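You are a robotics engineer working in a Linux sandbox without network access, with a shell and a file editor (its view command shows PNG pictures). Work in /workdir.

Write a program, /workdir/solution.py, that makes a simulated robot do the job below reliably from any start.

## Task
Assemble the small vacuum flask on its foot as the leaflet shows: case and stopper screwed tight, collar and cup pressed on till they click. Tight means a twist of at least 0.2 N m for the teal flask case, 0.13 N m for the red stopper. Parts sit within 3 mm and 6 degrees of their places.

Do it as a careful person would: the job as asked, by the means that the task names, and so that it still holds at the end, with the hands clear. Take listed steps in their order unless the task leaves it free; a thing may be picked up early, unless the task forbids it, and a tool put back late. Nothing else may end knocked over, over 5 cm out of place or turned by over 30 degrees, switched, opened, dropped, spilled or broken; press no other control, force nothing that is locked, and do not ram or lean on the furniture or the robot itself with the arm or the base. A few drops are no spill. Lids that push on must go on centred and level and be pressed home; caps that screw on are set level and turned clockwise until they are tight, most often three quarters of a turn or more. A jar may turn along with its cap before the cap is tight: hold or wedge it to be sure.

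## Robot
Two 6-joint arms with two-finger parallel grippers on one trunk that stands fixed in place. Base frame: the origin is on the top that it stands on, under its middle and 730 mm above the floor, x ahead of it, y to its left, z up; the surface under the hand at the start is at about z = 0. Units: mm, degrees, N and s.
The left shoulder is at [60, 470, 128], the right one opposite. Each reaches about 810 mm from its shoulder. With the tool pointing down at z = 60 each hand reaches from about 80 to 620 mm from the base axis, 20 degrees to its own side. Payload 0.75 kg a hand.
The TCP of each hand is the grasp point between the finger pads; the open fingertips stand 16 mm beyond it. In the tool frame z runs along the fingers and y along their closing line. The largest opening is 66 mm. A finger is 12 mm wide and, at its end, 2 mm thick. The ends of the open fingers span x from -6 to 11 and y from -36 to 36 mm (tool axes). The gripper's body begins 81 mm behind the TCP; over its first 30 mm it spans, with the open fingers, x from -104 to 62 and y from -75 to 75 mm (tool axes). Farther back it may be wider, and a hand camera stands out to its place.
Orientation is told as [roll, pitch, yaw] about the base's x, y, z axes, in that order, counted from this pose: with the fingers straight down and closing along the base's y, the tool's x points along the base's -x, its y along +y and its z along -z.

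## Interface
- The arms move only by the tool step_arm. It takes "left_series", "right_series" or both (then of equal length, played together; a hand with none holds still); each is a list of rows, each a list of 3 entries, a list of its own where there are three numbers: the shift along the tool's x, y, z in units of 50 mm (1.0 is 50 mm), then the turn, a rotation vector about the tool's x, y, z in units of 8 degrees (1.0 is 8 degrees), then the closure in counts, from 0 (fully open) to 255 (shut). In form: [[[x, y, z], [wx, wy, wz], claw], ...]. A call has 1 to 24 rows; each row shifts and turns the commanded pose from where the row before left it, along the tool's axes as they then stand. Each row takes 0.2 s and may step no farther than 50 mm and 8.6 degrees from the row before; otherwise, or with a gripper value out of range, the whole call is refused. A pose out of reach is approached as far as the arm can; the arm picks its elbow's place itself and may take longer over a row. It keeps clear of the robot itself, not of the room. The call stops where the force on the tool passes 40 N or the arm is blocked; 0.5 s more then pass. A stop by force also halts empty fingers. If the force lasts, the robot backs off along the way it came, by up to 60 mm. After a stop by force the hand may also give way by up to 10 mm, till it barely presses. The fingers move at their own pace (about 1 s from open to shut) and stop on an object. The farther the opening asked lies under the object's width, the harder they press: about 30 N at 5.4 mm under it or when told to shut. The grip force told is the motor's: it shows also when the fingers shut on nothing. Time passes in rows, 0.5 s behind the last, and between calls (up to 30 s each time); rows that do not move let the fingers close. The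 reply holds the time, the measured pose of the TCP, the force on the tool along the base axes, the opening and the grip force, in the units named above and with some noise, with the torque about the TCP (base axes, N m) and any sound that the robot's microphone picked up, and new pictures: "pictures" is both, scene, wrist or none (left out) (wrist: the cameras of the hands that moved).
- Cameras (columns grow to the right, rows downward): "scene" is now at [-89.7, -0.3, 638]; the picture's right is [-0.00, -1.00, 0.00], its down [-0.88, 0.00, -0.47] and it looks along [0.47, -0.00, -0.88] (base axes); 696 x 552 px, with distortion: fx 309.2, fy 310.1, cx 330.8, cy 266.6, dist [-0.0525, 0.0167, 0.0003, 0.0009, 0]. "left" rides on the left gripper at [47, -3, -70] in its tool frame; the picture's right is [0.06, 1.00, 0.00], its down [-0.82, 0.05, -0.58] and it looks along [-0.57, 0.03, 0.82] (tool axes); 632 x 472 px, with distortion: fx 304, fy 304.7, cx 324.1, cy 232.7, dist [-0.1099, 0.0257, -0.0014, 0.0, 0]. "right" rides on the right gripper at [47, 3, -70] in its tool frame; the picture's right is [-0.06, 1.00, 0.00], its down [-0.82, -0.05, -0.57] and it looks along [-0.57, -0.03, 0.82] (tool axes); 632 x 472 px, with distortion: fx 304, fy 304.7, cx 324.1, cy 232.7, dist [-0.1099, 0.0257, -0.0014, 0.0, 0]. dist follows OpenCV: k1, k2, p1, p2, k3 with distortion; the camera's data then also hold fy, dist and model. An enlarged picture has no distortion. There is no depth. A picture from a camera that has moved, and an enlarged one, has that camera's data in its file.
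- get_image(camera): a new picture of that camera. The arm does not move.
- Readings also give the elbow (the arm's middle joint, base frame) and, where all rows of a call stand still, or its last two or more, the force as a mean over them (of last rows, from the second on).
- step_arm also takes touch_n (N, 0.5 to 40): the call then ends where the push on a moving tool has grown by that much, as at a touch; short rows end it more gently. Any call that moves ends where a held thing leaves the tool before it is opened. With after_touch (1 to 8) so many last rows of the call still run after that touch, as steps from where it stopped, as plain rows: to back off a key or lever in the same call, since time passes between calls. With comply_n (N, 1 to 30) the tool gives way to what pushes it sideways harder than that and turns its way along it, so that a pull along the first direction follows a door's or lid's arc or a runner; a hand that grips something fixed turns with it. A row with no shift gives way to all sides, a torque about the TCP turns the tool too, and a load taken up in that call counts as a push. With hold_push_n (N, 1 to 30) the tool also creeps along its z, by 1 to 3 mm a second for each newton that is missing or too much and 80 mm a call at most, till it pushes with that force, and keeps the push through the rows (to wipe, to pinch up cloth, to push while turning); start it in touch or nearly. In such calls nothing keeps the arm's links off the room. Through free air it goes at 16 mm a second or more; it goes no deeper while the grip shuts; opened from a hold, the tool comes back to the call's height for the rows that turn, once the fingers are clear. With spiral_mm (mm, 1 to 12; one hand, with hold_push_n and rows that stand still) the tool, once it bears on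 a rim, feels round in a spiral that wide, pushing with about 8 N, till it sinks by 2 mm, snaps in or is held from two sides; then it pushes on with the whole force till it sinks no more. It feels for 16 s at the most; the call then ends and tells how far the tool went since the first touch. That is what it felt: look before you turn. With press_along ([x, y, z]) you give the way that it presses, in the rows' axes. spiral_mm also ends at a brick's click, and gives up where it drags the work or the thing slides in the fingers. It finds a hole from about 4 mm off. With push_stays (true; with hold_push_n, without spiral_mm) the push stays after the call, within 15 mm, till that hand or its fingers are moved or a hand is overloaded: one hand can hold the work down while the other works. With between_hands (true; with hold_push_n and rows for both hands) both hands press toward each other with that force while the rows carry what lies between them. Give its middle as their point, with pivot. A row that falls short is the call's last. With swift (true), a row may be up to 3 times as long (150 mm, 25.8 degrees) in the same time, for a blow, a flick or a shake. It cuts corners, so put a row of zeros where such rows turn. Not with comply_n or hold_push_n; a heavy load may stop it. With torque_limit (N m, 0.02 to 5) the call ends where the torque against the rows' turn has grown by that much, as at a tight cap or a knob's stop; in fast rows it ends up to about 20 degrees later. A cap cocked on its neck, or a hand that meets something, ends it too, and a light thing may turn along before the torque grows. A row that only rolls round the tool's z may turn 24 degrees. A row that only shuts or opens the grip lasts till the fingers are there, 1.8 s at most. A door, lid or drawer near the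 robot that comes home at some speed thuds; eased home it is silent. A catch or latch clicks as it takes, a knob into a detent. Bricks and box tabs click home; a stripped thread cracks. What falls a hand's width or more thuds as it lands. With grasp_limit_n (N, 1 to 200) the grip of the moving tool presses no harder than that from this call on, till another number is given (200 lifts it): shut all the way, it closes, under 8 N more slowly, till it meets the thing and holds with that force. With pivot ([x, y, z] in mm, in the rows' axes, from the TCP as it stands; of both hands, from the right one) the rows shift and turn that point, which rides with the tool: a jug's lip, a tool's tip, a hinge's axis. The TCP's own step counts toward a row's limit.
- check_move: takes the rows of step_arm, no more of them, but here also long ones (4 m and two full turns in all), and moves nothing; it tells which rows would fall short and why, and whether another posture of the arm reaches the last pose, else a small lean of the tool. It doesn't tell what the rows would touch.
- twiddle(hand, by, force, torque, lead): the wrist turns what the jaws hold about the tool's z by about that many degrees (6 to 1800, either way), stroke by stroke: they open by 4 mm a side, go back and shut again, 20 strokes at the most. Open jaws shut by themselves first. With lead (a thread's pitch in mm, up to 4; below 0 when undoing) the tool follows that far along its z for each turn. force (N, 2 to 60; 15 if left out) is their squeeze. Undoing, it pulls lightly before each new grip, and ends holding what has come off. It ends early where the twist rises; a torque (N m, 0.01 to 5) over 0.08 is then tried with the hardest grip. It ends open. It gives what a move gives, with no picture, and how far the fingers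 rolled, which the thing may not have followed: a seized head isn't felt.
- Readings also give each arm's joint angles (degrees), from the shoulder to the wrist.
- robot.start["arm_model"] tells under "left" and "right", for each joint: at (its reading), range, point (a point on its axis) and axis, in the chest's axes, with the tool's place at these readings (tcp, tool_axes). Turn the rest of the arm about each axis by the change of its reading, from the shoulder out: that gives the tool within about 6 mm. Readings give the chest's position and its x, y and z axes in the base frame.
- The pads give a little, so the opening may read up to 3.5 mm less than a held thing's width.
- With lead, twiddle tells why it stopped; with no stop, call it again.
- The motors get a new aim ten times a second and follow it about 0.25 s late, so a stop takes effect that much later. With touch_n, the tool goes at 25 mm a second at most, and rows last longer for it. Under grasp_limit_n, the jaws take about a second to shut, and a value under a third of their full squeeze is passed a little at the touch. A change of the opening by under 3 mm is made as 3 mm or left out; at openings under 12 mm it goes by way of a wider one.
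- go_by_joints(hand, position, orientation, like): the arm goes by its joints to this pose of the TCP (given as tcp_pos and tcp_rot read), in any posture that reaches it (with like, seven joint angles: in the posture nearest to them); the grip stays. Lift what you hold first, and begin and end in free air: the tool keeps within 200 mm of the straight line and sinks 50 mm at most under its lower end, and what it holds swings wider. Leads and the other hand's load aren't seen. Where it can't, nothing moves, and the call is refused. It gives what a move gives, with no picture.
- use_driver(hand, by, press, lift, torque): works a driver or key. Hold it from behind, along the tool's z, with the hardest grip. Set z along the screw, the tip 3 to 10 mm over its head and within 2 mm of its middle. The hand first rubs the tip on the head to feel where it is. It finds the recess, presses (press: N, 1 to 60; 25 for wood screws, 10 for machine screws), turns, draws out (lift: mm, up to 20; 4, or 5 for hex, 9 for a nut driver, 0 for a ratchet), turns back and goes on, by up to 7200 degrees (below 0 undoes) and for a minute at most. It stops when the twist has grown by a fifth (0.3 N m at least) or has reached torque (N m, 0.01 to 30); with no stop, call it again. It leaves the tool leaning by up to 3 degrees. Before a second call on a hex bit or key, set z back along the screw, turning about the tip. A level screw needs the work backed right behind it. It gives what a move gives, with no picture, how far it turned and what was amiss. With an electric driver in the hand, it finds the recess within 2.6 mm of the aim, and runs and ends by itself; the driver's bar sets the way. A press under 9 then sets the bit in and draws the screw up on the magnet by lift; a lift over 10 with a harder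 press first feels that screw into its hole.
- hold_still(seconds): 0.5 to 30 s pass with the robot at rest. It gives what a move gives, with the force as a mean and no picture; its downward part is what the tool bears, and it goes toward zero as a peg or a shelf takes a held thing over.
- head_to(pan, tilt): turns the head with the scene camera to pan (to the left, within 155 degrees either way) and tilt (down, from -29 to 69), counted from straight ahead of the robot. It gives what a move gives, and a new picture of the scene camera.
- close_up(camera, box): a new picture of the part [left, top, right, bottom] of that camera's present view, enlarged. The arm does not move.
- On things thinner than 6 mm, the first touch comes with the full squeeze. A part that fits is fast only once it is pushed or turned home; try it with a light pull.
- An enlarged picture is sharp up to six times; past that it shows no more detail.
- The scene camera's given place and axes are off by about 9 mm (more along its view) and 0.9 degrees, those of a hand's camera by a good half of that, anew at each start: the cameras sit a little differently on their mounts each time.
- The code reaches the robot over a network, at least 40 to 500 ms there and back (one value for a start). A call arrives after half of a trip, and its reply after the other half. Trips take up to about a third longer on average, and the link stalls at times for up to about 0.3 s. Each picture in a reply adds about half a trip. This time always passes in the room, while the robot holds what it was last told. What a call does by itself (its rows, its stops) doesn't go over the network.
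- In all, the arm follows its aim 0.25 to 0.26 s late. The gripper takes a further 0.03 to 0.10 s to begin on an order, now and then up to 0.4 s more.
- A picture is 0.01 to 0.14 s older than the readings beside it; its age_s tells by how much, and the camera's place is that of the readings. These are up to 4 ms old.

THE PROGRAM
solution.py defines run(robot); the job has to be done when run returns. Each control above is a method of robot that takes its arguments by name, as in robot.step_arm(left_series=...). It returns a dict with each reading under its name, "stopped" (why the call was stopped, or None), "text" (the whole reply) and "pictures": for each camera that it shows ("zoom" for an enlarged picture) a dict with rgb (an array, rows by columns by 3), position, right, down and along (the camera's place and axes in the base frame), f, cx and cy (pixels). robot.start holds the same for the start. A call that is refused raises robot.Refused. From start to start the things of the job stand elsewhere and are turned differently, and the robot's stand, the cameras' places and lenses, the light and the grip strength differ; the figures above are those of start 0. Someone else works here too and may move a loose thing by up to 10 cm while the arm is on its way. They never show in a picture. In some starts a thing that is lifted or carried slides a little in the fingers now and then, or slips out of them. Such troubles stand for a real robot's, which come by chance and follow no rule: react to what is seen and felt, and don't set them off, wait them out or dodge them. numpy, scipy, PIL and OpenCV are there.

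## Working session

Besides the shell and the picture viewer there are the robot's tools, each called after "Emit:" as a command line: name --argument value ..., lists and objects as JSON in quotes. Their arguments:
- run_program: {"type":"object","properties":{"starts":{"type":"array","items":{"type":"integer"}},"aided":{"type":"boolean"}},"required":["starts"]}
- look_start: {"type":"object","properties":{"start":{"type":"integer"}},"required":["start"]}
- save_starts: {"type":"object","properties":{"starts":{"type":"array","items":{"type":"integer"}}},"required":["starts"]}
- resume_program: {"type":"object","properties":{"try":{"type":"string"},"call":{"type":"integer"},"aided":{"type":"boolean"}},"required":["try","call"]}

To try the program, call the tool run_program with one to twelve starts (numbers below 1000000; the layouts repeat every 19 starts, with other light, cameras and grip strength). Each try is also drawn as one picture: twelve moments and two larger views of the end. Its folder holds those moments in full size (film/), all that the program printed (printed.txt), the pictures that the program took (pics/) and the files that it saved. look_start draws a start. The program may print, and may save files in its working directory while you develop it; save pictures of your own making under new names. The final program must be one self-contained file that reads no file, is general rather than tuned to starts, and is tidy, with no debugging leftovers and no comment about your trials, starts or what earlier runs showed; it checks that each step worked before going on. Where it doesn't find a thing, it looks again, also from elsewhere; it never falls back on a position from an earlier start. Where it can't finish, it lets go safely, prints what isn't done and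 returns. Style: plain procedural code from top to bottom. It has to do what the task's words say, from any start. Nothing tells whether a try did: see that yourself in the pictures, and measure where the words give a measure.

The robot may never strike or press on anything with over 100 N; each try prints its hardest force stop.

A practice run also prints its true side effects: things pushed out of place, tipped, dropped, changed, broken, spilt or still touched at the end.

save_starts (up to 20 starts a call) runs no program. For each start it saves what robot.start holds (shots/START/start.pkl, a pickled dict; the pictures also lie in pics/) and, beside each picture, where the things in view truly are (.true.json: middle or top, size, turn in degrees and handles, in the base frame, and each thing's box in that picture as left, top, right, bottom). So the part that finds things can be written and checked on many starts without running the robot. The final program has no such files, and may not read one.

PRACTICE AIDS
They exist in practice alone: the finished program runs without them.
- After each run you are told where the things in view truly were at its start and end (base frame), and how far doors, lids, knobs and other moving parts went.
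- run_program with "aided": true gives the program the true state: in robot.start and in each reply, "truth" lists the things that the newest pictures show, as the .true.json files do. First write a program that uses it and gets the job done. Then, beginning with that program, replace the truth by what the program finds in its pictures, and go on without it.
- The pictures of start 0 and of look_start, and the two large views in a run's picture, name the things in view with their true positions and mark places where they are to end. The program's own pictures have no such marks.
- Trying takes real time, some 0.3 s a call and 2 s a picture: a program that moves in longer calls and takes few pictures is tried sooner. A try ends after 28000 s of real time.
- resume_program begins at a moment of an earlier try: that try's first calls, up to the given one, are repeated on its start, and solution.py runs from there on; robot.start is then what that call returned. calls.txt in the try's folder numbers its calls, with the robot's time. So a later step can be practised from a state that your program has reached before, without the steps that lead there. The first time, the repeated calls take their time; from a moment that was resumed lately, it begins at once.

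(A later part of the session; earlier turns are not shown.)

```bash
cd /workdir && cat src/10_geometry.py src/20_estimate.py
```

```text
"""Assemble the small vacuum flask on its foot.

Everything is measured by matching the outlines of known shapes to the edges in the
pictures. One Kalman filter holds the poses of the parts, the places of the cameras and
the errors of both arms, so every picture also refines the calibration.

Units are mm and degrees. A pose is a 4 x 4 matrix in the base frame. A part's own frame
has its origin in the middle of its lower end and z along its axis, as it sits in the flask.
"""
import warnings
from contextlib import suppress
from copy import copy, deepcopy
from functools import lru_cache
from itertools import chain, islice, product
from types import SimpleNamespace

import cv2
import numpy as np
from numpy.linalg import inv, norm
from scipy.optimize import minimize
from scipy.sparse.csgraph import dijkstra
from scipy.spatial.transform import Rotation

HANDS = ("left", "right")
PARTS = ("cushion", "liner", "ring", "seal", "case", "collar", "stopper", "cup")
SOFT = ("cushion", "seal")
LONG = ("liner", "case")

# Sections (radius, height) of the round things, counter-clockwise.
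PROFILE = {
    "foot": [(0, 5), (33.5, 5), (33.5, 17.2), (24.95, 17.2), (24.95, 26.6), (21.85, 26.6),
             (20.6, 25.3), (20.6, 16.5), (0, 16.5)],
    "stand": [(0, 0), (31, 0), (31, 42), (24.5, 42), (24.5, 15), (0, 15)],
    "cushion": [(6.9, 0), (18.5, 0), (20, 1.5), (20, 18), (19, 19), (11, 19), (6.9, 15)],
    "liner": [(0, 0), (2.3, 0), (5, 6), (5.8, 13.5), (17, 13.5), (21.3, 16.5), (23.5, 22),
              (23.5, 117), (22, 120.3), (15.6, 128), (14.6, 130.5), (14.6, 151), (12, 151),
              (12, 130), (0, 130)],
    "ring": [(21, 0), (25.5, 0), (25.5, 9), (23, 13), (15.55, 13), (15.55, 5.1)],
    "seal": [(15.7, 0), (19, 0), (19, 10), (18, 11), (11.5, 11), (11.5, 8.3), (15.7, 8.3)],
    "case": [(27, 0), (29.5, 0), (29.5, 147), (28.5, 148), (26, 148), (26, 157.2), (22.45, 161),
             (22.45, 176), (18.5, 176), (17, 174.6), (17, 157), (24, 146), (27, 144)],
    "collar": [(12.9, 0), (16.05, 0), (16.05, 11), (23, 11), (24.5, 21), (14.9, 21),
               (12.9, 19)],
    "stopper": [(0, 0), (12, 0), (12, 13), (18.5, 13), (18.5, 28), (17.5, 29), (0, 29)],
    "cup": [(27, 0), (29.5, 0), (29.5, 41.5), (24.4, 58), (0, 58), (0, 55), (22, 55), (27, 41)],
}
RADIUS = {name: max(r for r, z in section) for name, section in PROFILE.items()}
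HEIGHT = {name: max(z for r, z in section) for name, section in PROFILE.items()}

# The middle line of the case's handle. It is set down pointing to the left, less the little
# that the three turns of the thread fall short. When the case lies, the handle props it.
HANDLE = np.array([(r * np.cos(np.radians(87)), r * np.sin(np.radians(87)), z) for r, z in
                   ((30, 52), (44, 52.5), (48.7, 60), (48.7, 121.5), (44, 129), (30, 129.6))])
PROPPED = -148

# The tilts at which a thing can rest on the table; at the first it is laid out.
RESTS = {"foot": (0,), "stand": (0,), "cushion": (0, 180, 90), "liner": (90, 180),
         "ring": (0, 180, 90), "seal": (0, 180, 90), "case": (90, 0, 180),
         "collar": (0, 180, 57.7, 85), "stopper": (0, 180, 63.4, 90), "cup": (0, 180, 90, 105)}

# For each part: what it goes on, its height over the table when it is home, and how much
# higher it is when it rests there loosely and when the two first meet.
SEAT = {"cushion": ("foot", 17.3, 0, 9.3), "liner": ("cushion", 23, 0, 13.5),
        "ring": ("liner", 145.5, 0, 28.5), "seal": ("liner", 166.3, 0, 8),
        "case": ("foot", 18, 8, 160), "collar": ("case", 183, 1.3, 11),
        "stopper": ("collar", 189.5, 10, 14.5), "cup": ("collar", 166, 1.5, 53)}

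# The plate under the foot and its four clamps, as (low corner, high corner).
PLATE = np.array([[(-50, -55, 0), (50, 55, 5)],
                  [(33.2, -12, 5), (44, 12, 14.2)], [(-44, -12, 5), (-33.2, 12, 14.2)],
                  [(-12, 33.2, 5), (12, 44, 14.2)], [(-12, -44, 5), (12, -33.2, 14.2)]])
# The next workplace on the table, which is not ours to touch, as boxes from the foot.
NEXT_DOOR = np.array([[(-100, 570, 0), (220, 1000, 60)], [(220, 560, 0), (500, 1000, 270)]])


# ---------------------------------------------------------------- poses

def frame(place=(0, 0, 0), turn=(0, 0, 0)):
    """The pose with this position and rotation vector."""
    pose = np.eye(4)
    pose[:3, :3] = cv2.Rodrigues(np.radians(np.array(turn, float)))[0]
    pose[:3, 3] = place
    return pose


def nudged(pose, step):
    """The pose after a shift and a turn along its own axes."""
    return pose @ frame(step[:3], step[3:])


def gap(start, end):
    """The shift and turn, along the first pose's axes, that lead to the second."""
    step = inv(start) @ end
    return np.r_[step[:3, 3], Rotation.from_matrix(step[:3, :3]).as_rotvec(degrees=True)]


def apply(pose, points):
    return np.asarray(points, float) @ pose[:3, :3].T + pose[:3, 3]


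def box_corners(box):
    return list(product(*box.T))


def lifted(pose, height):
    return frame((0, 0, height)) @ pose


def spun(pose, turn):
    return pose @ frame(turn=(0, 0, turn))


def angle(a, b):
    return np.degrees(np.arccos(np.clip(np.dot(a, b) / (norm(a) * norm(b)), -1, 1)))


def tilt_of(pose):
    return angle(pose[:3, 2], (0, 0, 1))


# ---------------------------------------------------------------- the arms

SHOULDER = {"left": np.array([60.0, 470, 128]), "right": np.array([60.0, -470, 128])}
JOINT_SIGN = {"left": np.array([-1, 1, 1, -1, 1, -1]), "right": np.ones(6)}
JOINT_AXIS = np.eye(3)[[2, 1, 1, 0, 1, 0]]
JOINT_STEP = np.array([(0, 0, 0), (0, 0, 0), (59.55, 0, 300), (300, 0, 0), (0, 0, 0), (0, 0, 0)])
# The camera's post with its socket, and the arms' sockets, as (one end, other end, radius).
TRUNK = [((0, 0, 0), (0, 0, 10), 58), ((0, 0, 10), (0, 0, 55), 45),
         ((0, 0, 55), (-120, 0, 450), 24),
         ((60, 470, 0), (60, 470, 15), 115), ((60, -470, 0), (60, -470, 15), 115),
         ((60, 470, 15), (60, 470, 150), 75), ((60, -470, 15), (60, -470, 150), 75)]
REACH = 597
FLANGE = frame((199.8, 0, 0), (0, 90, 0))
DOWN = frame(turn=(0, 180, 0))

# A finger's cross-sections (z, least x, most x, thickness), and the gripper's body as boxes.
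FINGER = np.array([(16.5, -1, 8.5, 2), (6, -5.5, 10.5, 8), (-12, -12, 13, 16), (-45, -20, 20, 26),
                   (-81, -25, 25, 32)])
PALM = np.array([[(-35, -75, -111), (35, 75, -81)], [(-104, -35, -140), (0, 35, -85)],
                 [(-40, -35, -200), (40, 35, -111)], [(35, -25, -105), (62, 25, -65)]])

# Midway between the fingertips.
PAD = np.array([3.3, 0, 16])

# The joint ranges in use. They keep the elbows off the trunk and the room beside the table,
# and bent: an elbow that is stretched straight can swing through and jam at its stop.
JOINT_LOW = np.array([-40, -28, 27, -150, 12, -171])
JOINT_HIGH = np.array([75.5, 66, 170, 150, 122, 171])


def link_poses(hand, joints):
    """The poses of the six joints and of the tool."""
    pose, poses = frame(SHOULDER[hand]), []
    turns = JOINT_SIGN[hand] * joints - [0, 0, 90, 0, 0, 0]
    for step, axis, turn in zip(JOINT_STEP, JOINT_AXIS, turns):
        pose = pose @ frame(step, axis * turn)
        poses.append(pose)
    return poses + [pose @ FLANGE]


def joints_for(hand, tool):
    """The joint angles that put the tool there; the arm stretches toward what is too far."""
    wrist = tool[:3, 3] - FLANGE[0, 3] * tool[:3, 2] - SHOULDER[hand]
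    upper, fore, far = norm(JOINT_STEP[2]), JOINT_STEP[3, 0], norm(wrist)
    at_shoulder, at_elbow = np.degrees(np.arccos(np.clip(
        [(upper ** 2 + far ** 2 - fore ** 2) / (2 * upper * far),
         (upper ** 2 + fore ** 2 - far ** 2) / (2 * upper * fore)], -1, 1)))
    crank = angle(JOINT_STEP[2], (0, 0, 1))
    waist = np.degrees(np.arctan2(wrist[1], wrist[0]))
    shoulder = angle(wrist, (0, 0, 1)) - at_shoulder - crank
    elbow = 180 - at_elbow + crank
    forearm = frame(turn=(0, 0, waist)) @ frame(turn=(0, shoulder + elbow - 90, 0))
    rest = forearm[:3, :3].T @ tool[:3, :3] @ FLANGE[:3, :3].T
    roll, bend, spin = np.degrees([np.arctan2(rest[1, 0], -rest[2, 0]),
                                   np.arccos(np.clip(rest[0, 0], -1, 1)),
                                   np.arctan2(rest[0, 1], rest[0, 2])])
    return JOINT_SIGN[hand] * np.array([waist, shoulder, elbow, roll, bend, spin])


def backed(hand, tool, distance):
    """The tool drawn back along its fingers, leaning toward the shoulder if out of reach."""
    tool = tool @ frame((0, 0, -distance))
    for _ in range(12):
        shoulder = apply(inv(tool), SHOULDER[hand])
        if norm(shoulder + [0, 0, FLANGE[0, 3]]) < REACH:
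            break
        tool = tool @ frame(turn=np.cross(shoulder, (0, 0, 1)) / norm(shoulder[:2]))
    return tool


def joint_loads(hand, joints):
    """The pull of gravity on each joint, in units of roughly the forearm's."""
    poses = link_poses(hand, joints)
    masses = ((2, 0.3, poses[2][:3, 3]), (3, 0.7, poses[3][:3, 3]),
              (6, 0.5, apply(poses[6], (-20, 0, 0))))
    loads = np.zeros(6)
    for j in range(6):
        axis = poses[j][:3, :3] @ JOINT_AXIS[j] * JOINT_SIGN[hand][j]
        arm = sum(mass * (place - poses[j][:3, 3]) for link, mass, place in masses if link > j)
        loads[j] = (axis[1] * arm[0] - axis[0] * arm[1]) / 300
    return loads


def joint_errors(hand, joints, errors):
    """How far the true joint angles lie from those read: offsets, flex and a local rest."""
    return errors[:6] + errors[6:12] * joint_loads(hand, joints) + errors[12:]


def hand_boxes(opening):
    """The gripper as boxes in the tool frame: eight for the fingers, then its body."""
    fingers = []
    for (far, *_), (near, x0, x1, thick) in zip(FINGER, FINGER[1:]):
        fingers += [[(x0, opening / 2, near), (x1, opening / 2 + thick, far)],
                    [(x0, -opening / 2 - thick, near), (x1, -opening / 2, far)]]
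    return np.r_[fingers, PALM]


def leaning(tilt, heading=0):
    """A tool pointing down, then tilted toward the heading; above 0 its camera goes under."""
    return frame(turn=(0, 0, heading)) @ frame(turn=(0, -tilt, 0)) @ DOWN


# ---------------------------------------------------------------- the estimate

ARM_ERRORS = np.r_[np.zeros(6), 0, 0.45, -0.6, 2.5, 2, 0, np.zeros(6)]
ARM_DOUBT = np.r_[2, 2, 2, 4, 2, 2, 0, 0.3, 0.5, 1.2, 1, 0, 0.04, 0.04, 0.05, 0.12, 0.1, 0.1]


def new_job(robot):
    """All that is known: readings, poses with their parents, and their joint covariance."""
    job = SimpleNamespace(
        robot=robot, slot={}, pose={}, parent={}, tool={}, joints={}, opening={}, aim={},
        claw={hand: 0 for hand in HANDS}, errors={hand: ARM_ERRORS.copy() for hand in HANDS},
        lens={}, tiles=[], leaflet=None, calibrated=[], done=[], last={}, upset={}, failed=[],
        grasp=None, held_width=0, clicks=0)
    size = 0
    for name in HANDS + ("left camera", "right camera", "scene camera", *PROFILE):
        count = len(ARM_ERRORS) if name in HANDS else 6
        job.slot[name] = np.arange(size, size + count)
        size += count
    job.cover = np.zeros((size, size))
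    take_readings(job, robot.start)
    for hand in HANDS:
        doubt_arm(job, hand)
        mount = inv(job.tool[hand]) @ camera_pose(robot.start["pictures"][hand])
        put(job, hand + " camera", hand, mount, [4.5, 4.5, 4.5, 0.6, 0.6, 0.6])
        job.aim[hand] = None
    return job


def doubt_arm(job, hand):
    """Take an arm's errors to be as uncertain as before any picture."""
    job.cover[job.slot[hand]] = job.cover[:, job.slot[hand]] = 0
    job.cover[job.slot[hand], job.slot[hand]] = ARM_DOUBT ** 2


def imagined(job):
    """A copy of what is known, to try something out on."""
    return SimpleNamespace(**{key: value if key in ("robot", "reply", "lens") else deepcopy(value)
                              for key, value in vars(job).items()})


def camera_pose(picture):
    pose = frame(picture["position"])
    axes = np.column_stack([picture["right"], picture["down"], picture["along"]])
    pose[:3, :3] = Rotation.from_matrix(axes).as_matrix()
    return pose


def take_readings(job, reply):
    """Note where the arms are; their local errors are forgotten as far as they have moved."""
    for hand in HANDS:
        tool = frame(reply[hand + "_tcp_pos"])
        turn = Rotation.from_euler("xyz", reply[hand + "_tcp_rot"], degrees=True)
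        tool[:3, :3] = turn.as_matrix() @ DOWN[:3, :3]
        joints = joints_for(hand, tool)
        keep = np.exp(-(norm(joints - job.joints.get(hand, joints)) / 50) ** 1.5)
        local = job.slot[hand][12:]
        job.errors[hand][12:] *= keep
        job.cover[local] *= keep
        job.cover[:, local] *= keep
        job.cover[local, local] += (1 - keep ** 2) * ARM_DOUBT[12:] ** 2
        job.tool[hand], job.joints[hand] = tool, joints
        job.opening[hand] = reply[hand + "_opening"]
    job.reply = reply


def put(job, name, parent, pose, doubt):
    """Believe that a thing is at this pose on its parent, give or take the doubt."""
    job.pose[name], job.parent[name] = pose, parent
    job.cover[job.slot[name]] = job.cover[:, job.slot[name]] = 0
    loosen(job, name, doubt)


def spin(job, name, turn):
    """Believe that a thing is turned so much farther about its axis."""
    slot, back = job.slot[name], np.kron(np.eye(2), frame(turn=(0, 0, -turn))[:3, :3])
    job.pose[name] = spun(job.pose[name], turn)
    job.cover[slot] = back @ job.cover[slot]
    job.cover[:, slot] = job.cover[:, slot] @ back.T


def last_place(job, name):
    return middle(name, where(job, name)) if name in job.pose else job.last.get(name)


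def forget(job, name):
    job.last[name] = last_place(job, name)
    del job.pose[name], job.parent[name]


def lose(job, part):
    """Note that a part may now lie anywhere and any way up, and how its axis last stood."""
    job.upset[part] = where(job, part)[:3, 2]
    forget(job, part)
    if part in job.done:
        job.done.remove(part)


def load_of(job, hand):
    return next((part for part in PARTS if job.parent.get(part) == hand), None)


def loosen(job, name, doubt):
    """Allow for shifts and turns of this size.

    A part in a hand moves about the pads, a loose one about its middle along the table's
    axes, and anything else about its own origin.
    """
    pose = about = job.pose[name]
    if name in PROFILE and job.parent[name] in HANDS:
        about = frame(PAD / 2)
    elif name in PROFILE and job.parent[name] is None:
        about = frame(middle(name, pose))
    between = inv(pose) @ about
    turn, root = between[:3, :3], np.zeros((6, 6))
    root[:3, :3] = root[3:, 3:] = turn
    root[:3, 3:] = np.radians(np.cross(between[:3, 3], turn.T).T)
    job.cover[np.ix_(job.slot[name], job.slot[name])] += root * np.square(doubt) @ root.T


def middle(name, pose):
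    return apply(pose, (0, 0, HEIGHT[name] / 2))


def upright(name, pose):
    """The pose of a thing that stands straight, with its top in the same place."""
    return frame(apply(pose, (0, 0, HEIGHT[name])) - [0, 0, HEIGHT[name]])


def tool_at(job, hand, joints, change=0):
    """The true pose of the tool when the joints read so."""
    return link_poses(hand, joints + joint_errors(hand, joints, job.errors[hand] + change))[6]


def reading_for(job, hand, tool):
    """What the joints have to read for the tool to be truly there."""
    joints = joints_for(hand, tool)
    return joints - joint_errors(hand, joints, job.errors[hand])


def where(job, name, change=None):
    """A thing's pose in the base frame, optionally after a change of the estimate."""
    if name is None:
        return np.eye(4)
    own = np.zeros(len(job.slot[name])) if change is None else change[job.slot[name]]
    if name in HANDS:
        return tool_at(job, name, job.joints[name], own)
    return where(job, job.parent[name], change) @ nudged(job.pose[name], own)


def relation(job, viewer, name):
    """A thing's pose as seen from another, and how that depends on the estimate."""
    pose = inv(where(job, viewer)) @ where(job, name)
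    slope = np.zeros((6, len(job.cover)))
    for link in (viewer, name):
        while link is not None:
            for i in job.slot[link]:
                if job.cover[i, i] > 0:
                    change = np.zeros(len(job.cover))
                    change[i] = 0.01
                    moved = inv(where(job, viewer, change)) @ where(job, name, change)
                    slope[:, i] = gap(pose, moved) / 0.01
            link = job.parent.get(link)
    return pose, slope


def seat_of(job, part):
    """Where a part belongs: upright, and centred on what it goes on."""
    under, home, _, _ = SEAT[part]
    x, y, _ = apply(where(job, under), (0, 0, HEIGHT[under]))
    return frame((x, y, home))


def stacked(job):
    """The parts that are on the stack, whether made fast or not, from the top down."""
    return [part for part in PARTS[::-1] if job.parent.get(part) in ("foot", *PARTS)]


def put_in_seat(job, part, height):
    under = SEAT[part][0]
    pose = inv(where(job, under)) @ lifted(seat_of(job, part), height)
    put(job, part, under, pose, [0.7, 0.7, 1, 1, 1, 0.1])


def absorb(job, fit):
    """Correct the whole estimate by what the match of one outline has shown."""
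    before = fit.slope @ job.cover @ fit.slope.T + fit.shape_doubt
    after = inv(inv(before) + fit.weight)
    gain = job.cover @ fit.slope.T @ inv(before)
    change = gain @ after @ fit.pull
    job.cover -= gain @ (before - after) @ gain.T
    job.cover = (job.cover + job.cover.T) / 2
    for hand in HANDS:
        job.errors[hand] += change[job.slot[hand]]
    for name in job.pose:
        job.pose[name] = nudged(job.pose[name], change[job.slot[name]])
```

```bash
cd /workdir && cat src/40_find.py src/50_motion.py
```

```text
# ---------------------------------------------------------------- finding things on the table

# Colours as ranges of log(red / green), log(blue / green) and log(green), less the table's.
COLOUR = {
    "case": [(-2, -0.25), (-1, 1), (-1, 2)],
    "foot": [(-2, -0.25), (-1, 1), (-1, 2)],
    "stand": [(-0.25, -0.05), (-0.2, 0.16), (-1.5, 1)],
    "cup": [(-0.27, -0.04), (-0.3, 0.35), (-0.7, 2)],
    "liner": [(-2, -0.06), (-1, 1), (-2, 2)],
    "collar": [(-0.27, -0.04), (-0.3, 0.3), (-0.3, 2)],
    "seal": [(-0.27, -0.05), (0.07, 0.4), (-0.2, 2)],
    "cushion": [(-0.3, -0.06), (0.05, 0.4), (-3, -0.05)],
    "ring": [(0.15, 3), (-3, -0.15), (-2, 2)],
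    "stopper": [(0.2, 3), (-0.15, 1), (-2, 2)],
}
WORK_AREA = np.array([(-70, -560), (560, 560)])

# The leaflet's sloping face, from the middle of its lower edge.
LEAFLET = np.array([(0, -210, 0), (0, 210, 0), (96, 210, 265), (96, -210, 265)])


def table_grid(spacing):
    (x0, y0), (x1, y1) = WORK_AREA
    return np.mgrid[x0:x1:spacing, y0:y1:spacing, 0:1].reshape(3, -1).T.astype(float)


def sample(job, picture, values, points):
    """A map's values where these points of the room lie in the picture, 0.4 outside it."""
    local = apply(inv(where(job, picture["viewer"])), points)
    pixels = project(picture, local).reshape(-1, 2).round().astype(int)
    kept = np.clip(pixels, 0, np.array(values.shape[1::-1]) - 1)
    found = values[kept[:, 1], kept[:, 0]].astype(np.float32)
    found[(kept != pixels).any(1)] = 0.4
    return found.reshape(points.shape[:-1] + values.shape[2:])


def tints(job, picture):
    """Each pixel's colour relative to the table's."""
    red, green, blue = np.log(cv2.GaussianBlur(picture["rgb"], (0, 0), 1) + np.float32(6)).T
    tint = np.array([red - green, blue - green, green]).T
    spots = table_grid(15)
    spots = spots[in_picture(picture, inv(where(job, picture["viewer"])), spots)]
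    table = sample(job, picture, tint, spots)
    return tint - np.median(table[table[:, 0] >= np.median(table[:, 0])], axis=0)


@lru_cache(maxsize=None)
def solid_points(name):
    """Points spread through a round thing's material."""
    section = np.array(PROFILE[name], np.float32)
    step = max(2, HEIGHT[name] / 16)
    inside = [(r, z) for r in np.arange(1, RADIUS[name] * (0.8 if name == "liner" else 1), 1.5)
              for z in np.arange(step / 2, HEIGHT[name], step)
              if cv2.pointPolygonTest(section, (r, z), False) > 0]
    r, z = np.array(inside)[np.linspace(0, len(inside) - 1, 90).astype(int)].T
    turn = 2.4 * np.arange(len(r))
    return np.c_[r * np.cos(turn), r * np.sin(turn), z]


@lru_cache(maxsize=None)
def hull_points(name):
    turn = np.linspace(0, 2 * np.pi, 16, endpoint=False)
    return np.array([(r * np.cos(t), r * np.sin(t), z) for r, z in PROFILE[name] for t in turn])


def blot(job, picture, mask, points):
    """Mark the convex area that these points of the room cover in the picture."""
    local = apply(inv(where(job, picture["viewer"])), points)
    local = local[local[:, 2] > 0.3 * norm(local, axis=1)]
    if len(local) > 2:
        cv2.fillConvexPoly(mask, cv2.convexHull(project(picture, local).astype(np.int32)), 1)


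def find_leaflet(job, picture, tint):
    """The leaflet's lower edge is where the wood ends along a line of its length."""
    pale = tint[..., 0] < -0.08
    along = np.linspace(-205, 205, 21)
    inside = np.array([(x, y, 0) for x in (4, 12) for y in along])
    outside = np.array([(-5, y, 0) for y in along] + [(5, y, 0) for y in (-230, -220, 220, 230)])
    places = np.mgrid[330:640:3, -300:300:10, 0:1].reshape(3, -1).T
    best = 0.4, None
    for turn in np.arange(-12, 13, 1.5):
        pose = frame(turn=(0, 0, turn))
        within, around = (sample(job, picture, pale, places[:, None] + apply(pose, points)).mean(1)
                          for points in (inside, outside))
        if (within - around).max() > best[0]:
            best = (within - around).max(), frame(places[(within - around).argmax()]) @ pose
    return best[1]


def on_table(name, tilt):
    """The pose of a thing that touches the table over the origin, its axis tilted so far."""
    if name == "foot":
        return np.eye(4)
    pose = frame(turn=(0, tilt, 0)) @ frame((0, 0, -HEIGHT[name] / 2))
    if name == "case":
        pose = spun(pose, PROPPED)
    return lifted(pose, -apply(pose, hull_points(name))[:, 2].min())


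def of_colour(tint, name):
    low, high = np.array(COLOUR[name]).T
    return ((tint > low) & (tint < high)).all(-1)


def likely_poses(job, picture, coloured, name, rest):
    """The few poses in which a thing best fills a patch of its colour."""
    inside = apply(rest, solid_points(name))
    hull = apply(rest, hull_points(name))
    ways = np.array([(np.cos(t), np.sin(t), 0) for t in np.arange(20) * np.pi / 10])
    high = hull[:, 2].max()
    outside = hull[(hull @ ways.T).argmax(0)] * [1, 1, 0] + ways * (high / 2 + 4) + [0, 0, high / 2]
    places = table_grid(4)
    near = inside[norm(inside[:, :2], axis=1).argsort()[:40:4]]
    places = places[sample(job, picture, coloured, places[:, None] + near).mean(1) > 0.45]
    scored = []
    for turn in [0] if abs(rest[2, 2]) > 0.99 else range(0, 360, 10):
        pose = frame(turn=(0, 0, turn))
        within, around = (sample(job, picture, coloured, places[:, None] + apply(pose, points))
                          for points in (inside, outside))
        score = within.mean(1) - 0.5 * around.mean(1)
        scored += [(score[i], frame(places[i]) @ pose @ rest) for i in score.argsort()[-60:]]
    chosen = []
    for score, pose in sorted(scored, key=lambda entry: -entry[0]):
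        if score > 0.4 and len(chosen) < 5 and not any(
                norm(middle(name, pose) - middle(name, other)) < 20
                and angle(pose[:3, 2], other[:3, 2]) < 25 for other in chosen):
            chosen.append(pose)
    return chosen


def overlap(picture, view, coloured, name, pose):
    """How well the patch that a thing would fill in this pose agrees with its colour, up to 1."""
    rings = apply(pose, hull_points(name)).reshape(-1, 16, 3)
    if name == "liner":
        # Its sides mirror the table, and only a strip along its top shows as grey.
        spokes = rings - rings.mean(1, keepdims=True)
        rings = rings - 0.3 * spokes + norm(spokes, axis=2, keepdims=True) * [0, 0, 0.36]
    pixels = project(picture, apply(view, rings))
    low = np.clip(pixels.min((0, 1)) - 12, 0, picture["size"] - 1).astype(int)
    high = np.clip(pixels.max((0, 1)) + 12, 1, picture["size"]).astype(int)
    window = coloured[low[1]:high[1], low[0]:high[0]]
    patch = np.zeros(window.shape, np.uint8)
    corners = [np.roll(pixels - low, shift, (0, 1)) for shift in ((0, 0), (0, 1), (1, 1), (1, 0))]
    for facet in (8 * np.stack(corners, 2)).astype(np.int32).reshape(-1, 4, 2):
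        cv2.fillConvexPoly(patch, facet, 1, shift=3)
    hits = patch[window == 1].sum()
    return hits / ((window == 1).sum() + patch[window == 0].sum() + 0.1 * (patch.sum() - hits) + 1)


def best_overlap(job, picture, coloured, name, pose):
    """Shift and turn a thing on the table till it covers its colour best."""
    view, about = inv(where(job, picture["viewer"])), frame(middle(name, pose))
    turning = 0 if abs(pose[2, 2]) > 0.99 else 150 / HEIGHT[name]

    def moved(step):
        return about @ frame((*step[:2], 0), (0, 0, step[2] * turning)) @ inv(about) @ pose

    best = minimize(lambda step: -overlap(picture, view, coloured, name, moved(step)), np.zeros(3),
                    method="Nelder-Mead",
                    options=dict(initial_simplex=5 * np.eye(4, 3, -1), xatol=0.7, fatol=0.02))
    return -best.fun, moved(best.x)


def find(job, picture, coloured, name, tilts):
    """Search a whole picture for a thing by colour and outline, and note where it is."""
    best, last = (0, None), last_place(job, name)
    for tilt in tilts:
        for pose in likely_poses(job, picture, coloured, name, on_table(name, tilt)):
            score, pose = best_overlap(job, picture, coloured, name, pose)
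            if last is not None:
                score -= max(0, norm((middle(name, pose) - last)[:2]) - 120) / 2000
            trial = imagined(job)
            shift, turn = (1.2, 1) if name == "liner" else (3, 1 if name == "foot" else 6)
            put(trial, name, None, pose, [shift, shift, 0.1, 0.1, 0.1, turn])
            fit = match(trial, picture, name)
            believable = fit.share > max(LEAST_SHARE.get(name, 0.55), 1.15 - score)
            score += fit.share * (0.3 if name == "liner" else 1)
            if name in job.upset and abs(pose[2, 2]) < 0.1:
                score += 0.08 * pose[:3, 2] @ job.upset[name]
            if believable and score > best[0]:
                loosen(trial, name, [100, 100, 0, 0, 0, 0])
                absorb(trial, fit)
                best = score, trial
    if best[1] is not None:
        vars(job).update(vars(best[1]))
    return best[1] is not None


def find_handle(job, picture, span=180):
    """Turn the case about its axis till its handle covers what is teal beside its body."""
    pose, teal = match(job, picture, "case").pose, of_colour(tints(job, picture), "case")
    eye = (inv(pose) @ where(job, picture["viewer"]))[:3, 3]
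    line, _ = straight_edges(zip(HANDLE, HANDLE[1:]), 2)
    tube = (line[:, None] + 3.4 * np.r_[np.eye(3), -np.eye(3)]).reshape(-1, 3)
    best = 5, 0
    for turn in np.arange(-span, span, 0.5):
        points = apply(frame(turn=(0, 0, turn)), tube)
        beside = ~behind_round([(0, 0), (32, 0), (32, 150), (24, 177), (0, 177)],
                               2 * points - eye, eye)
        score = (sample(job, picture, teal, apply(pose, points)) - 0.72) @ beside
        best = max(best, (score - min(1.5 * abs(turn), 15), turn))
    spin(job, "case", best[1])


def search(job, picture, names):
    """Find these things in a picture, the large ones first."""
    tint = tints(job, picture)
    taken = np.zeros(tint.shape[:2], np.uint8)
    if job.leaflet is None:
        job.leaflet = find_leaflet(job, picture, tint)
    if job.leaflet is not None:
        blot(job, picture, taken, apply(job.leaflet, LEAFLET))
    for start, end, radius in TRUNK:
        blot(job, picture, taken, np.array([
            np.add(point, (radius * np.cos(t), radius * np.sin(t), 0))
            for point in (start, end) for t in range(19)]))
    for name in sorted(COLOUR, key=lambda name: name in names):
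        if name in names:
            coloured = np.where(taken, np.float32(0.3), of_colour(tint, name))
            if name in job.upset or not find(job, picture, coloured, name, RESTS[name][:1]):
                find(job, picture, coloured, name, RESTS[name])
            if name == "case" and name in job.pose:
                find_handle(job, picture)
        if name in job.pose:
            shape = hull_points(name)
            if name == "foot":
                shape = np.r_[shape, box_corners(PLATE[0])]
                for box in NEXT_DOOR:
                    blot(job, picture, taken, apply(where(job, name), box_corners(box)))
            blot(job, picture, taken, apply(where(job, name), shape))


# ---------------------------------------------------------------- moving

def require(condition, trouble):
    """Break off the present attempt where something has not worked."""
    if not condition:
        raise RuntimeError(trouble)


def act(job, control, **arguments):
    """Call one of the robot's controls, take in its readings and see that nothing was lost."""
    reply = getattr(job.robot, control)(**arguments)
    take_readings(job, reply)
    heard = reply.get("heard") or ""
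    job.clicks += heard.count("snap") - heard.count("pop")
    for hand in HANDS:
        part = load_of(job, hand)
        shut = job.opening[hand] < job.held_width - 5
        if part and (shut or "left the tool" in str(reply["stopped"])):
            lose(job, part)
            job.aim[hand] = None
            raise RuntimeError(f"the {part} slipped out of the fingers")
    return reply


def photograph(job, hand):
    still = {hand + "_series": [[[0, 0, 0], [0, 0, 0], job.claw[hand]]]}
    reply = act(job, "step_arm", pictures="wrist", **still)
    return prepared(reply["pictures"][hand], hand + " camera")


def enlarged(job, camera, box):
    return job.robot.close_up(camera=camera, box=[int(edge) for edge in box])["pictures"]["zoom"]


def joint_lag(hand, joints):
    """How far the joints sag from their aim, and how far friction holds them to either side."""
    loads = joint_loads(hand, joints)
    return (loads * [0, 0.63, 0.35, 0.5, 0.5, 0],
            np.array([0.13, 0.05, 0.05, 0.2, 0.22, 0.22]) + abs(loads) * [0, 0.42, 0.33, 0, 0, 0])


def take_aim(job, hand):
    """Give the arm a known aim again, just where it stands; fold it if the elbow swung through."""
    joints = job.joints[hand] - joint_lag(hand, job.joints[hand])[0]
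    if job.reply[hand + "_joint angles"][3] < angle(JOINT_STEP[2], (0, 0, 1)):
        joints[1:3] = -15, 100
    tool = link_poses(hand, joints)[6]
    with warnings.catch_warnings():
        warnings.simplefilter("ignore")
        turn = Rotation.from_matrix((tool @ inv(DOWN))[:3, :3]).as_euler("xyz", degrees=True)
    act(job, "go_by_joints", hand=hand, position=tool[:3, 3].tolist(), orientation=turn.tolist(),
        like=np.insert(joints, 2, 0).tolist())
    job.aim[hand] = tool


def send_rows(job, hand, steps, **options):
    """Send shifts and turns of the aim."""
    for first in range(0, len(steps), 24):
        chunk = steps[first:first + 24]
        rows = [[(step[:3] / 50).tolist(), (step[3:] / 8).tolist(), job.claw[hand]]
                for step in chunk]
        reply = act(job, "step_arm", **{hand + "_series": rows}, **options)
        feeling = "hold_push_n" in options or "torque_limit" in options
        if reply["stopped"] or feeling:
            job.aim[hand] = None
        require(feeling or not reply["stopped"], f"the {hand} arm was stopped: {reply['stopped']}")
        if job.aim[hand] is not None:
            for step in chunk:
                job.aim[hand] = nudged(job.aim[hand], step)


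def follow(job, hand, path):
    """Lead the joints through these readings, aiming off by their sag and friction."""
    joints = job.joints[hand]
    sag, friction = joint_lag(hand, joints)
    aim = job.aim[hand]
    if aim is None:
        aim = link_poses(hand, joints - sag)[6]
    ahead = joints_for(hand, aim) - joints + sag
    pull = np.clip(ahead / friction, -1, 1)
    rest = ahead - pull * friction
    steps = []
    for target in path:
        pull = np.clip(pull + (target - joints) / 0.15, -1, 1)
        rest = rest * np.exp(-norm(target - joints) / 40)
        joints = target
        sag, friction = joint_lag(hand, joints)
        new_aim = link_poses(hand, joints - sag + pull * friction + rest)[6]
        whole = gap(aim, new_aim)
        count = int(max(norm(whole[:3]) / 40, norm(whole[3:]) / 8.3)) + 1
        between = [nudged(aim, whole * k / count) for k in range(count + 1)]
        steps += [gap(a, b) for a, b in zip(between, between[1:])]
        aim = new_aim
    send_rows(job, hand, steps)


def slide_to(job, hand, goal, pace=10):
    """Move the tool in a straight line, by so many mm a row."""
    start = where(job, hand)
    whole = gap(start, goal)
    count = int(max(norm(whole[:3]) / pace, norm(whole[3:]) / 6)) + 1
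    follow(job, hand, [reading_for(job, hand, nudged(start, whole * (k + 1) / count))
                       for k in range(count)])


def settle(job, hand, goal, point=(0, 0, 0), within=1.5):
    """Bring the tool to a pose, till a point that rides with it is there, or till it bears."""
    for _ in range(6):
        slide_to(job, hand, goal)
        miss = apply(goal, point) - apply(where(job, hand), point)
        if norm(miss) < within or miss[2] < 0 and push(job, hand) > 7:
            break


def centre(job, hand, point, target, within):
    """Bring a point of the tool over a target by the wrist alone, whose joints stick least."""
    for _ in range(12):
        joints, place = job.joints[hand], apply(where(job, hand), point)
        miss = (target - place)[:2]
        wrist = np.eye(6)[3:]
        slope = [apply(tool_at(job, hand, joints + turn), point) - place for turn in wrist]
        slope = np.array(slope)[:, :2]
        turns = slope @ np.linalg.solve(slope.T @ slope + np.eye(2), miss)
        if norm(turns @ slope) < 0.92 * within or bears(job, hand):
            break
        follow(job, hand, [joints + turns @ wrist])


def push(job, hand):
    """How hard the tool is pushed upward."""
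    return job.reply[hand + "_ft_force"][2]


def bears(job, hand):
    """Whether the force on the tool is more than the joints' friction can feign."""
    return push(job, hand) > 9 or norm(job.reply[hand + "_ft_force"]) > 14


def sink(job, hand, depth):
    """Move straight down from where the tool is, so that no joint turns back."""
    slide_to(job, hand, lifted(where(job, hand), -depth), 6)


def descend(job, hand, point, target, within, guided=-np.inf):
    """Lower a point of the tool onto a target, or till it bears.

    It is kept over the target down to the height from which something else guides it.
    """

    def height():
        return apply(where(job, hand), point)[2]

    stalls = 0
    for _ in range(30):
        if height() < target[2] + 0.7 or stalls == 2 or bears(job, hand):
            break
        if not stalls and height() > guided:
            centre(job, hand, point, target, within)
        before, left = height(), height() - target[2]
        sink(job, hand, np.clip(left / 4, np.clip(left, 1.5, 3), 12))
        stalls = stalls + 1 if before - height() < 1 and push(job, hand) > 2.5 else 0


def close_in(job, hand, tool):
    """Bring the open fingers exactly to a pose. The last way is downward, so no joint sticks."""
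    settle(job, hand, lifted(tool, 4.5), PAD, 2.5)
    descend(job, hand, PAD, apply(tool, PAD), 1.2)
    centre(job, hand, PAD, apply(tool, PAD), 1)
    if push(job, hand) > 5:
        # Fingertips that rest on something would not close freely.
        take_aim(job, hand)
        slide_to(job, hand, lifted(where(job, hand), 1.5))
        centre(job, hand, PAD, apply(tool, PAD), 1.5)


def joint_path(hand, start, goal, pace):
    """Evenly spaced joint readings from one posture to another."""
    tools = [link_poses(hand, joints)[6] for joints in np.linspace(start, goal, 7)]
    steps = [gap(a, b) for a, b in zip(tools, tools[1:])]
    count = int(6 * max(max(norm(s[:3]) / pace, norm(s[3:]) / 7.5) for s in steps)) + 1
    return list(np.linspace(start, goal, count + 1)[1:])


def set_jaws(job, hand, opening, **options):
    job.claw[hand] = int(np.clip(255 * (1 - opening / 66), 0, 255))
    send_rows(job, hand, [np.zeros(6)] * 2, **options)
```

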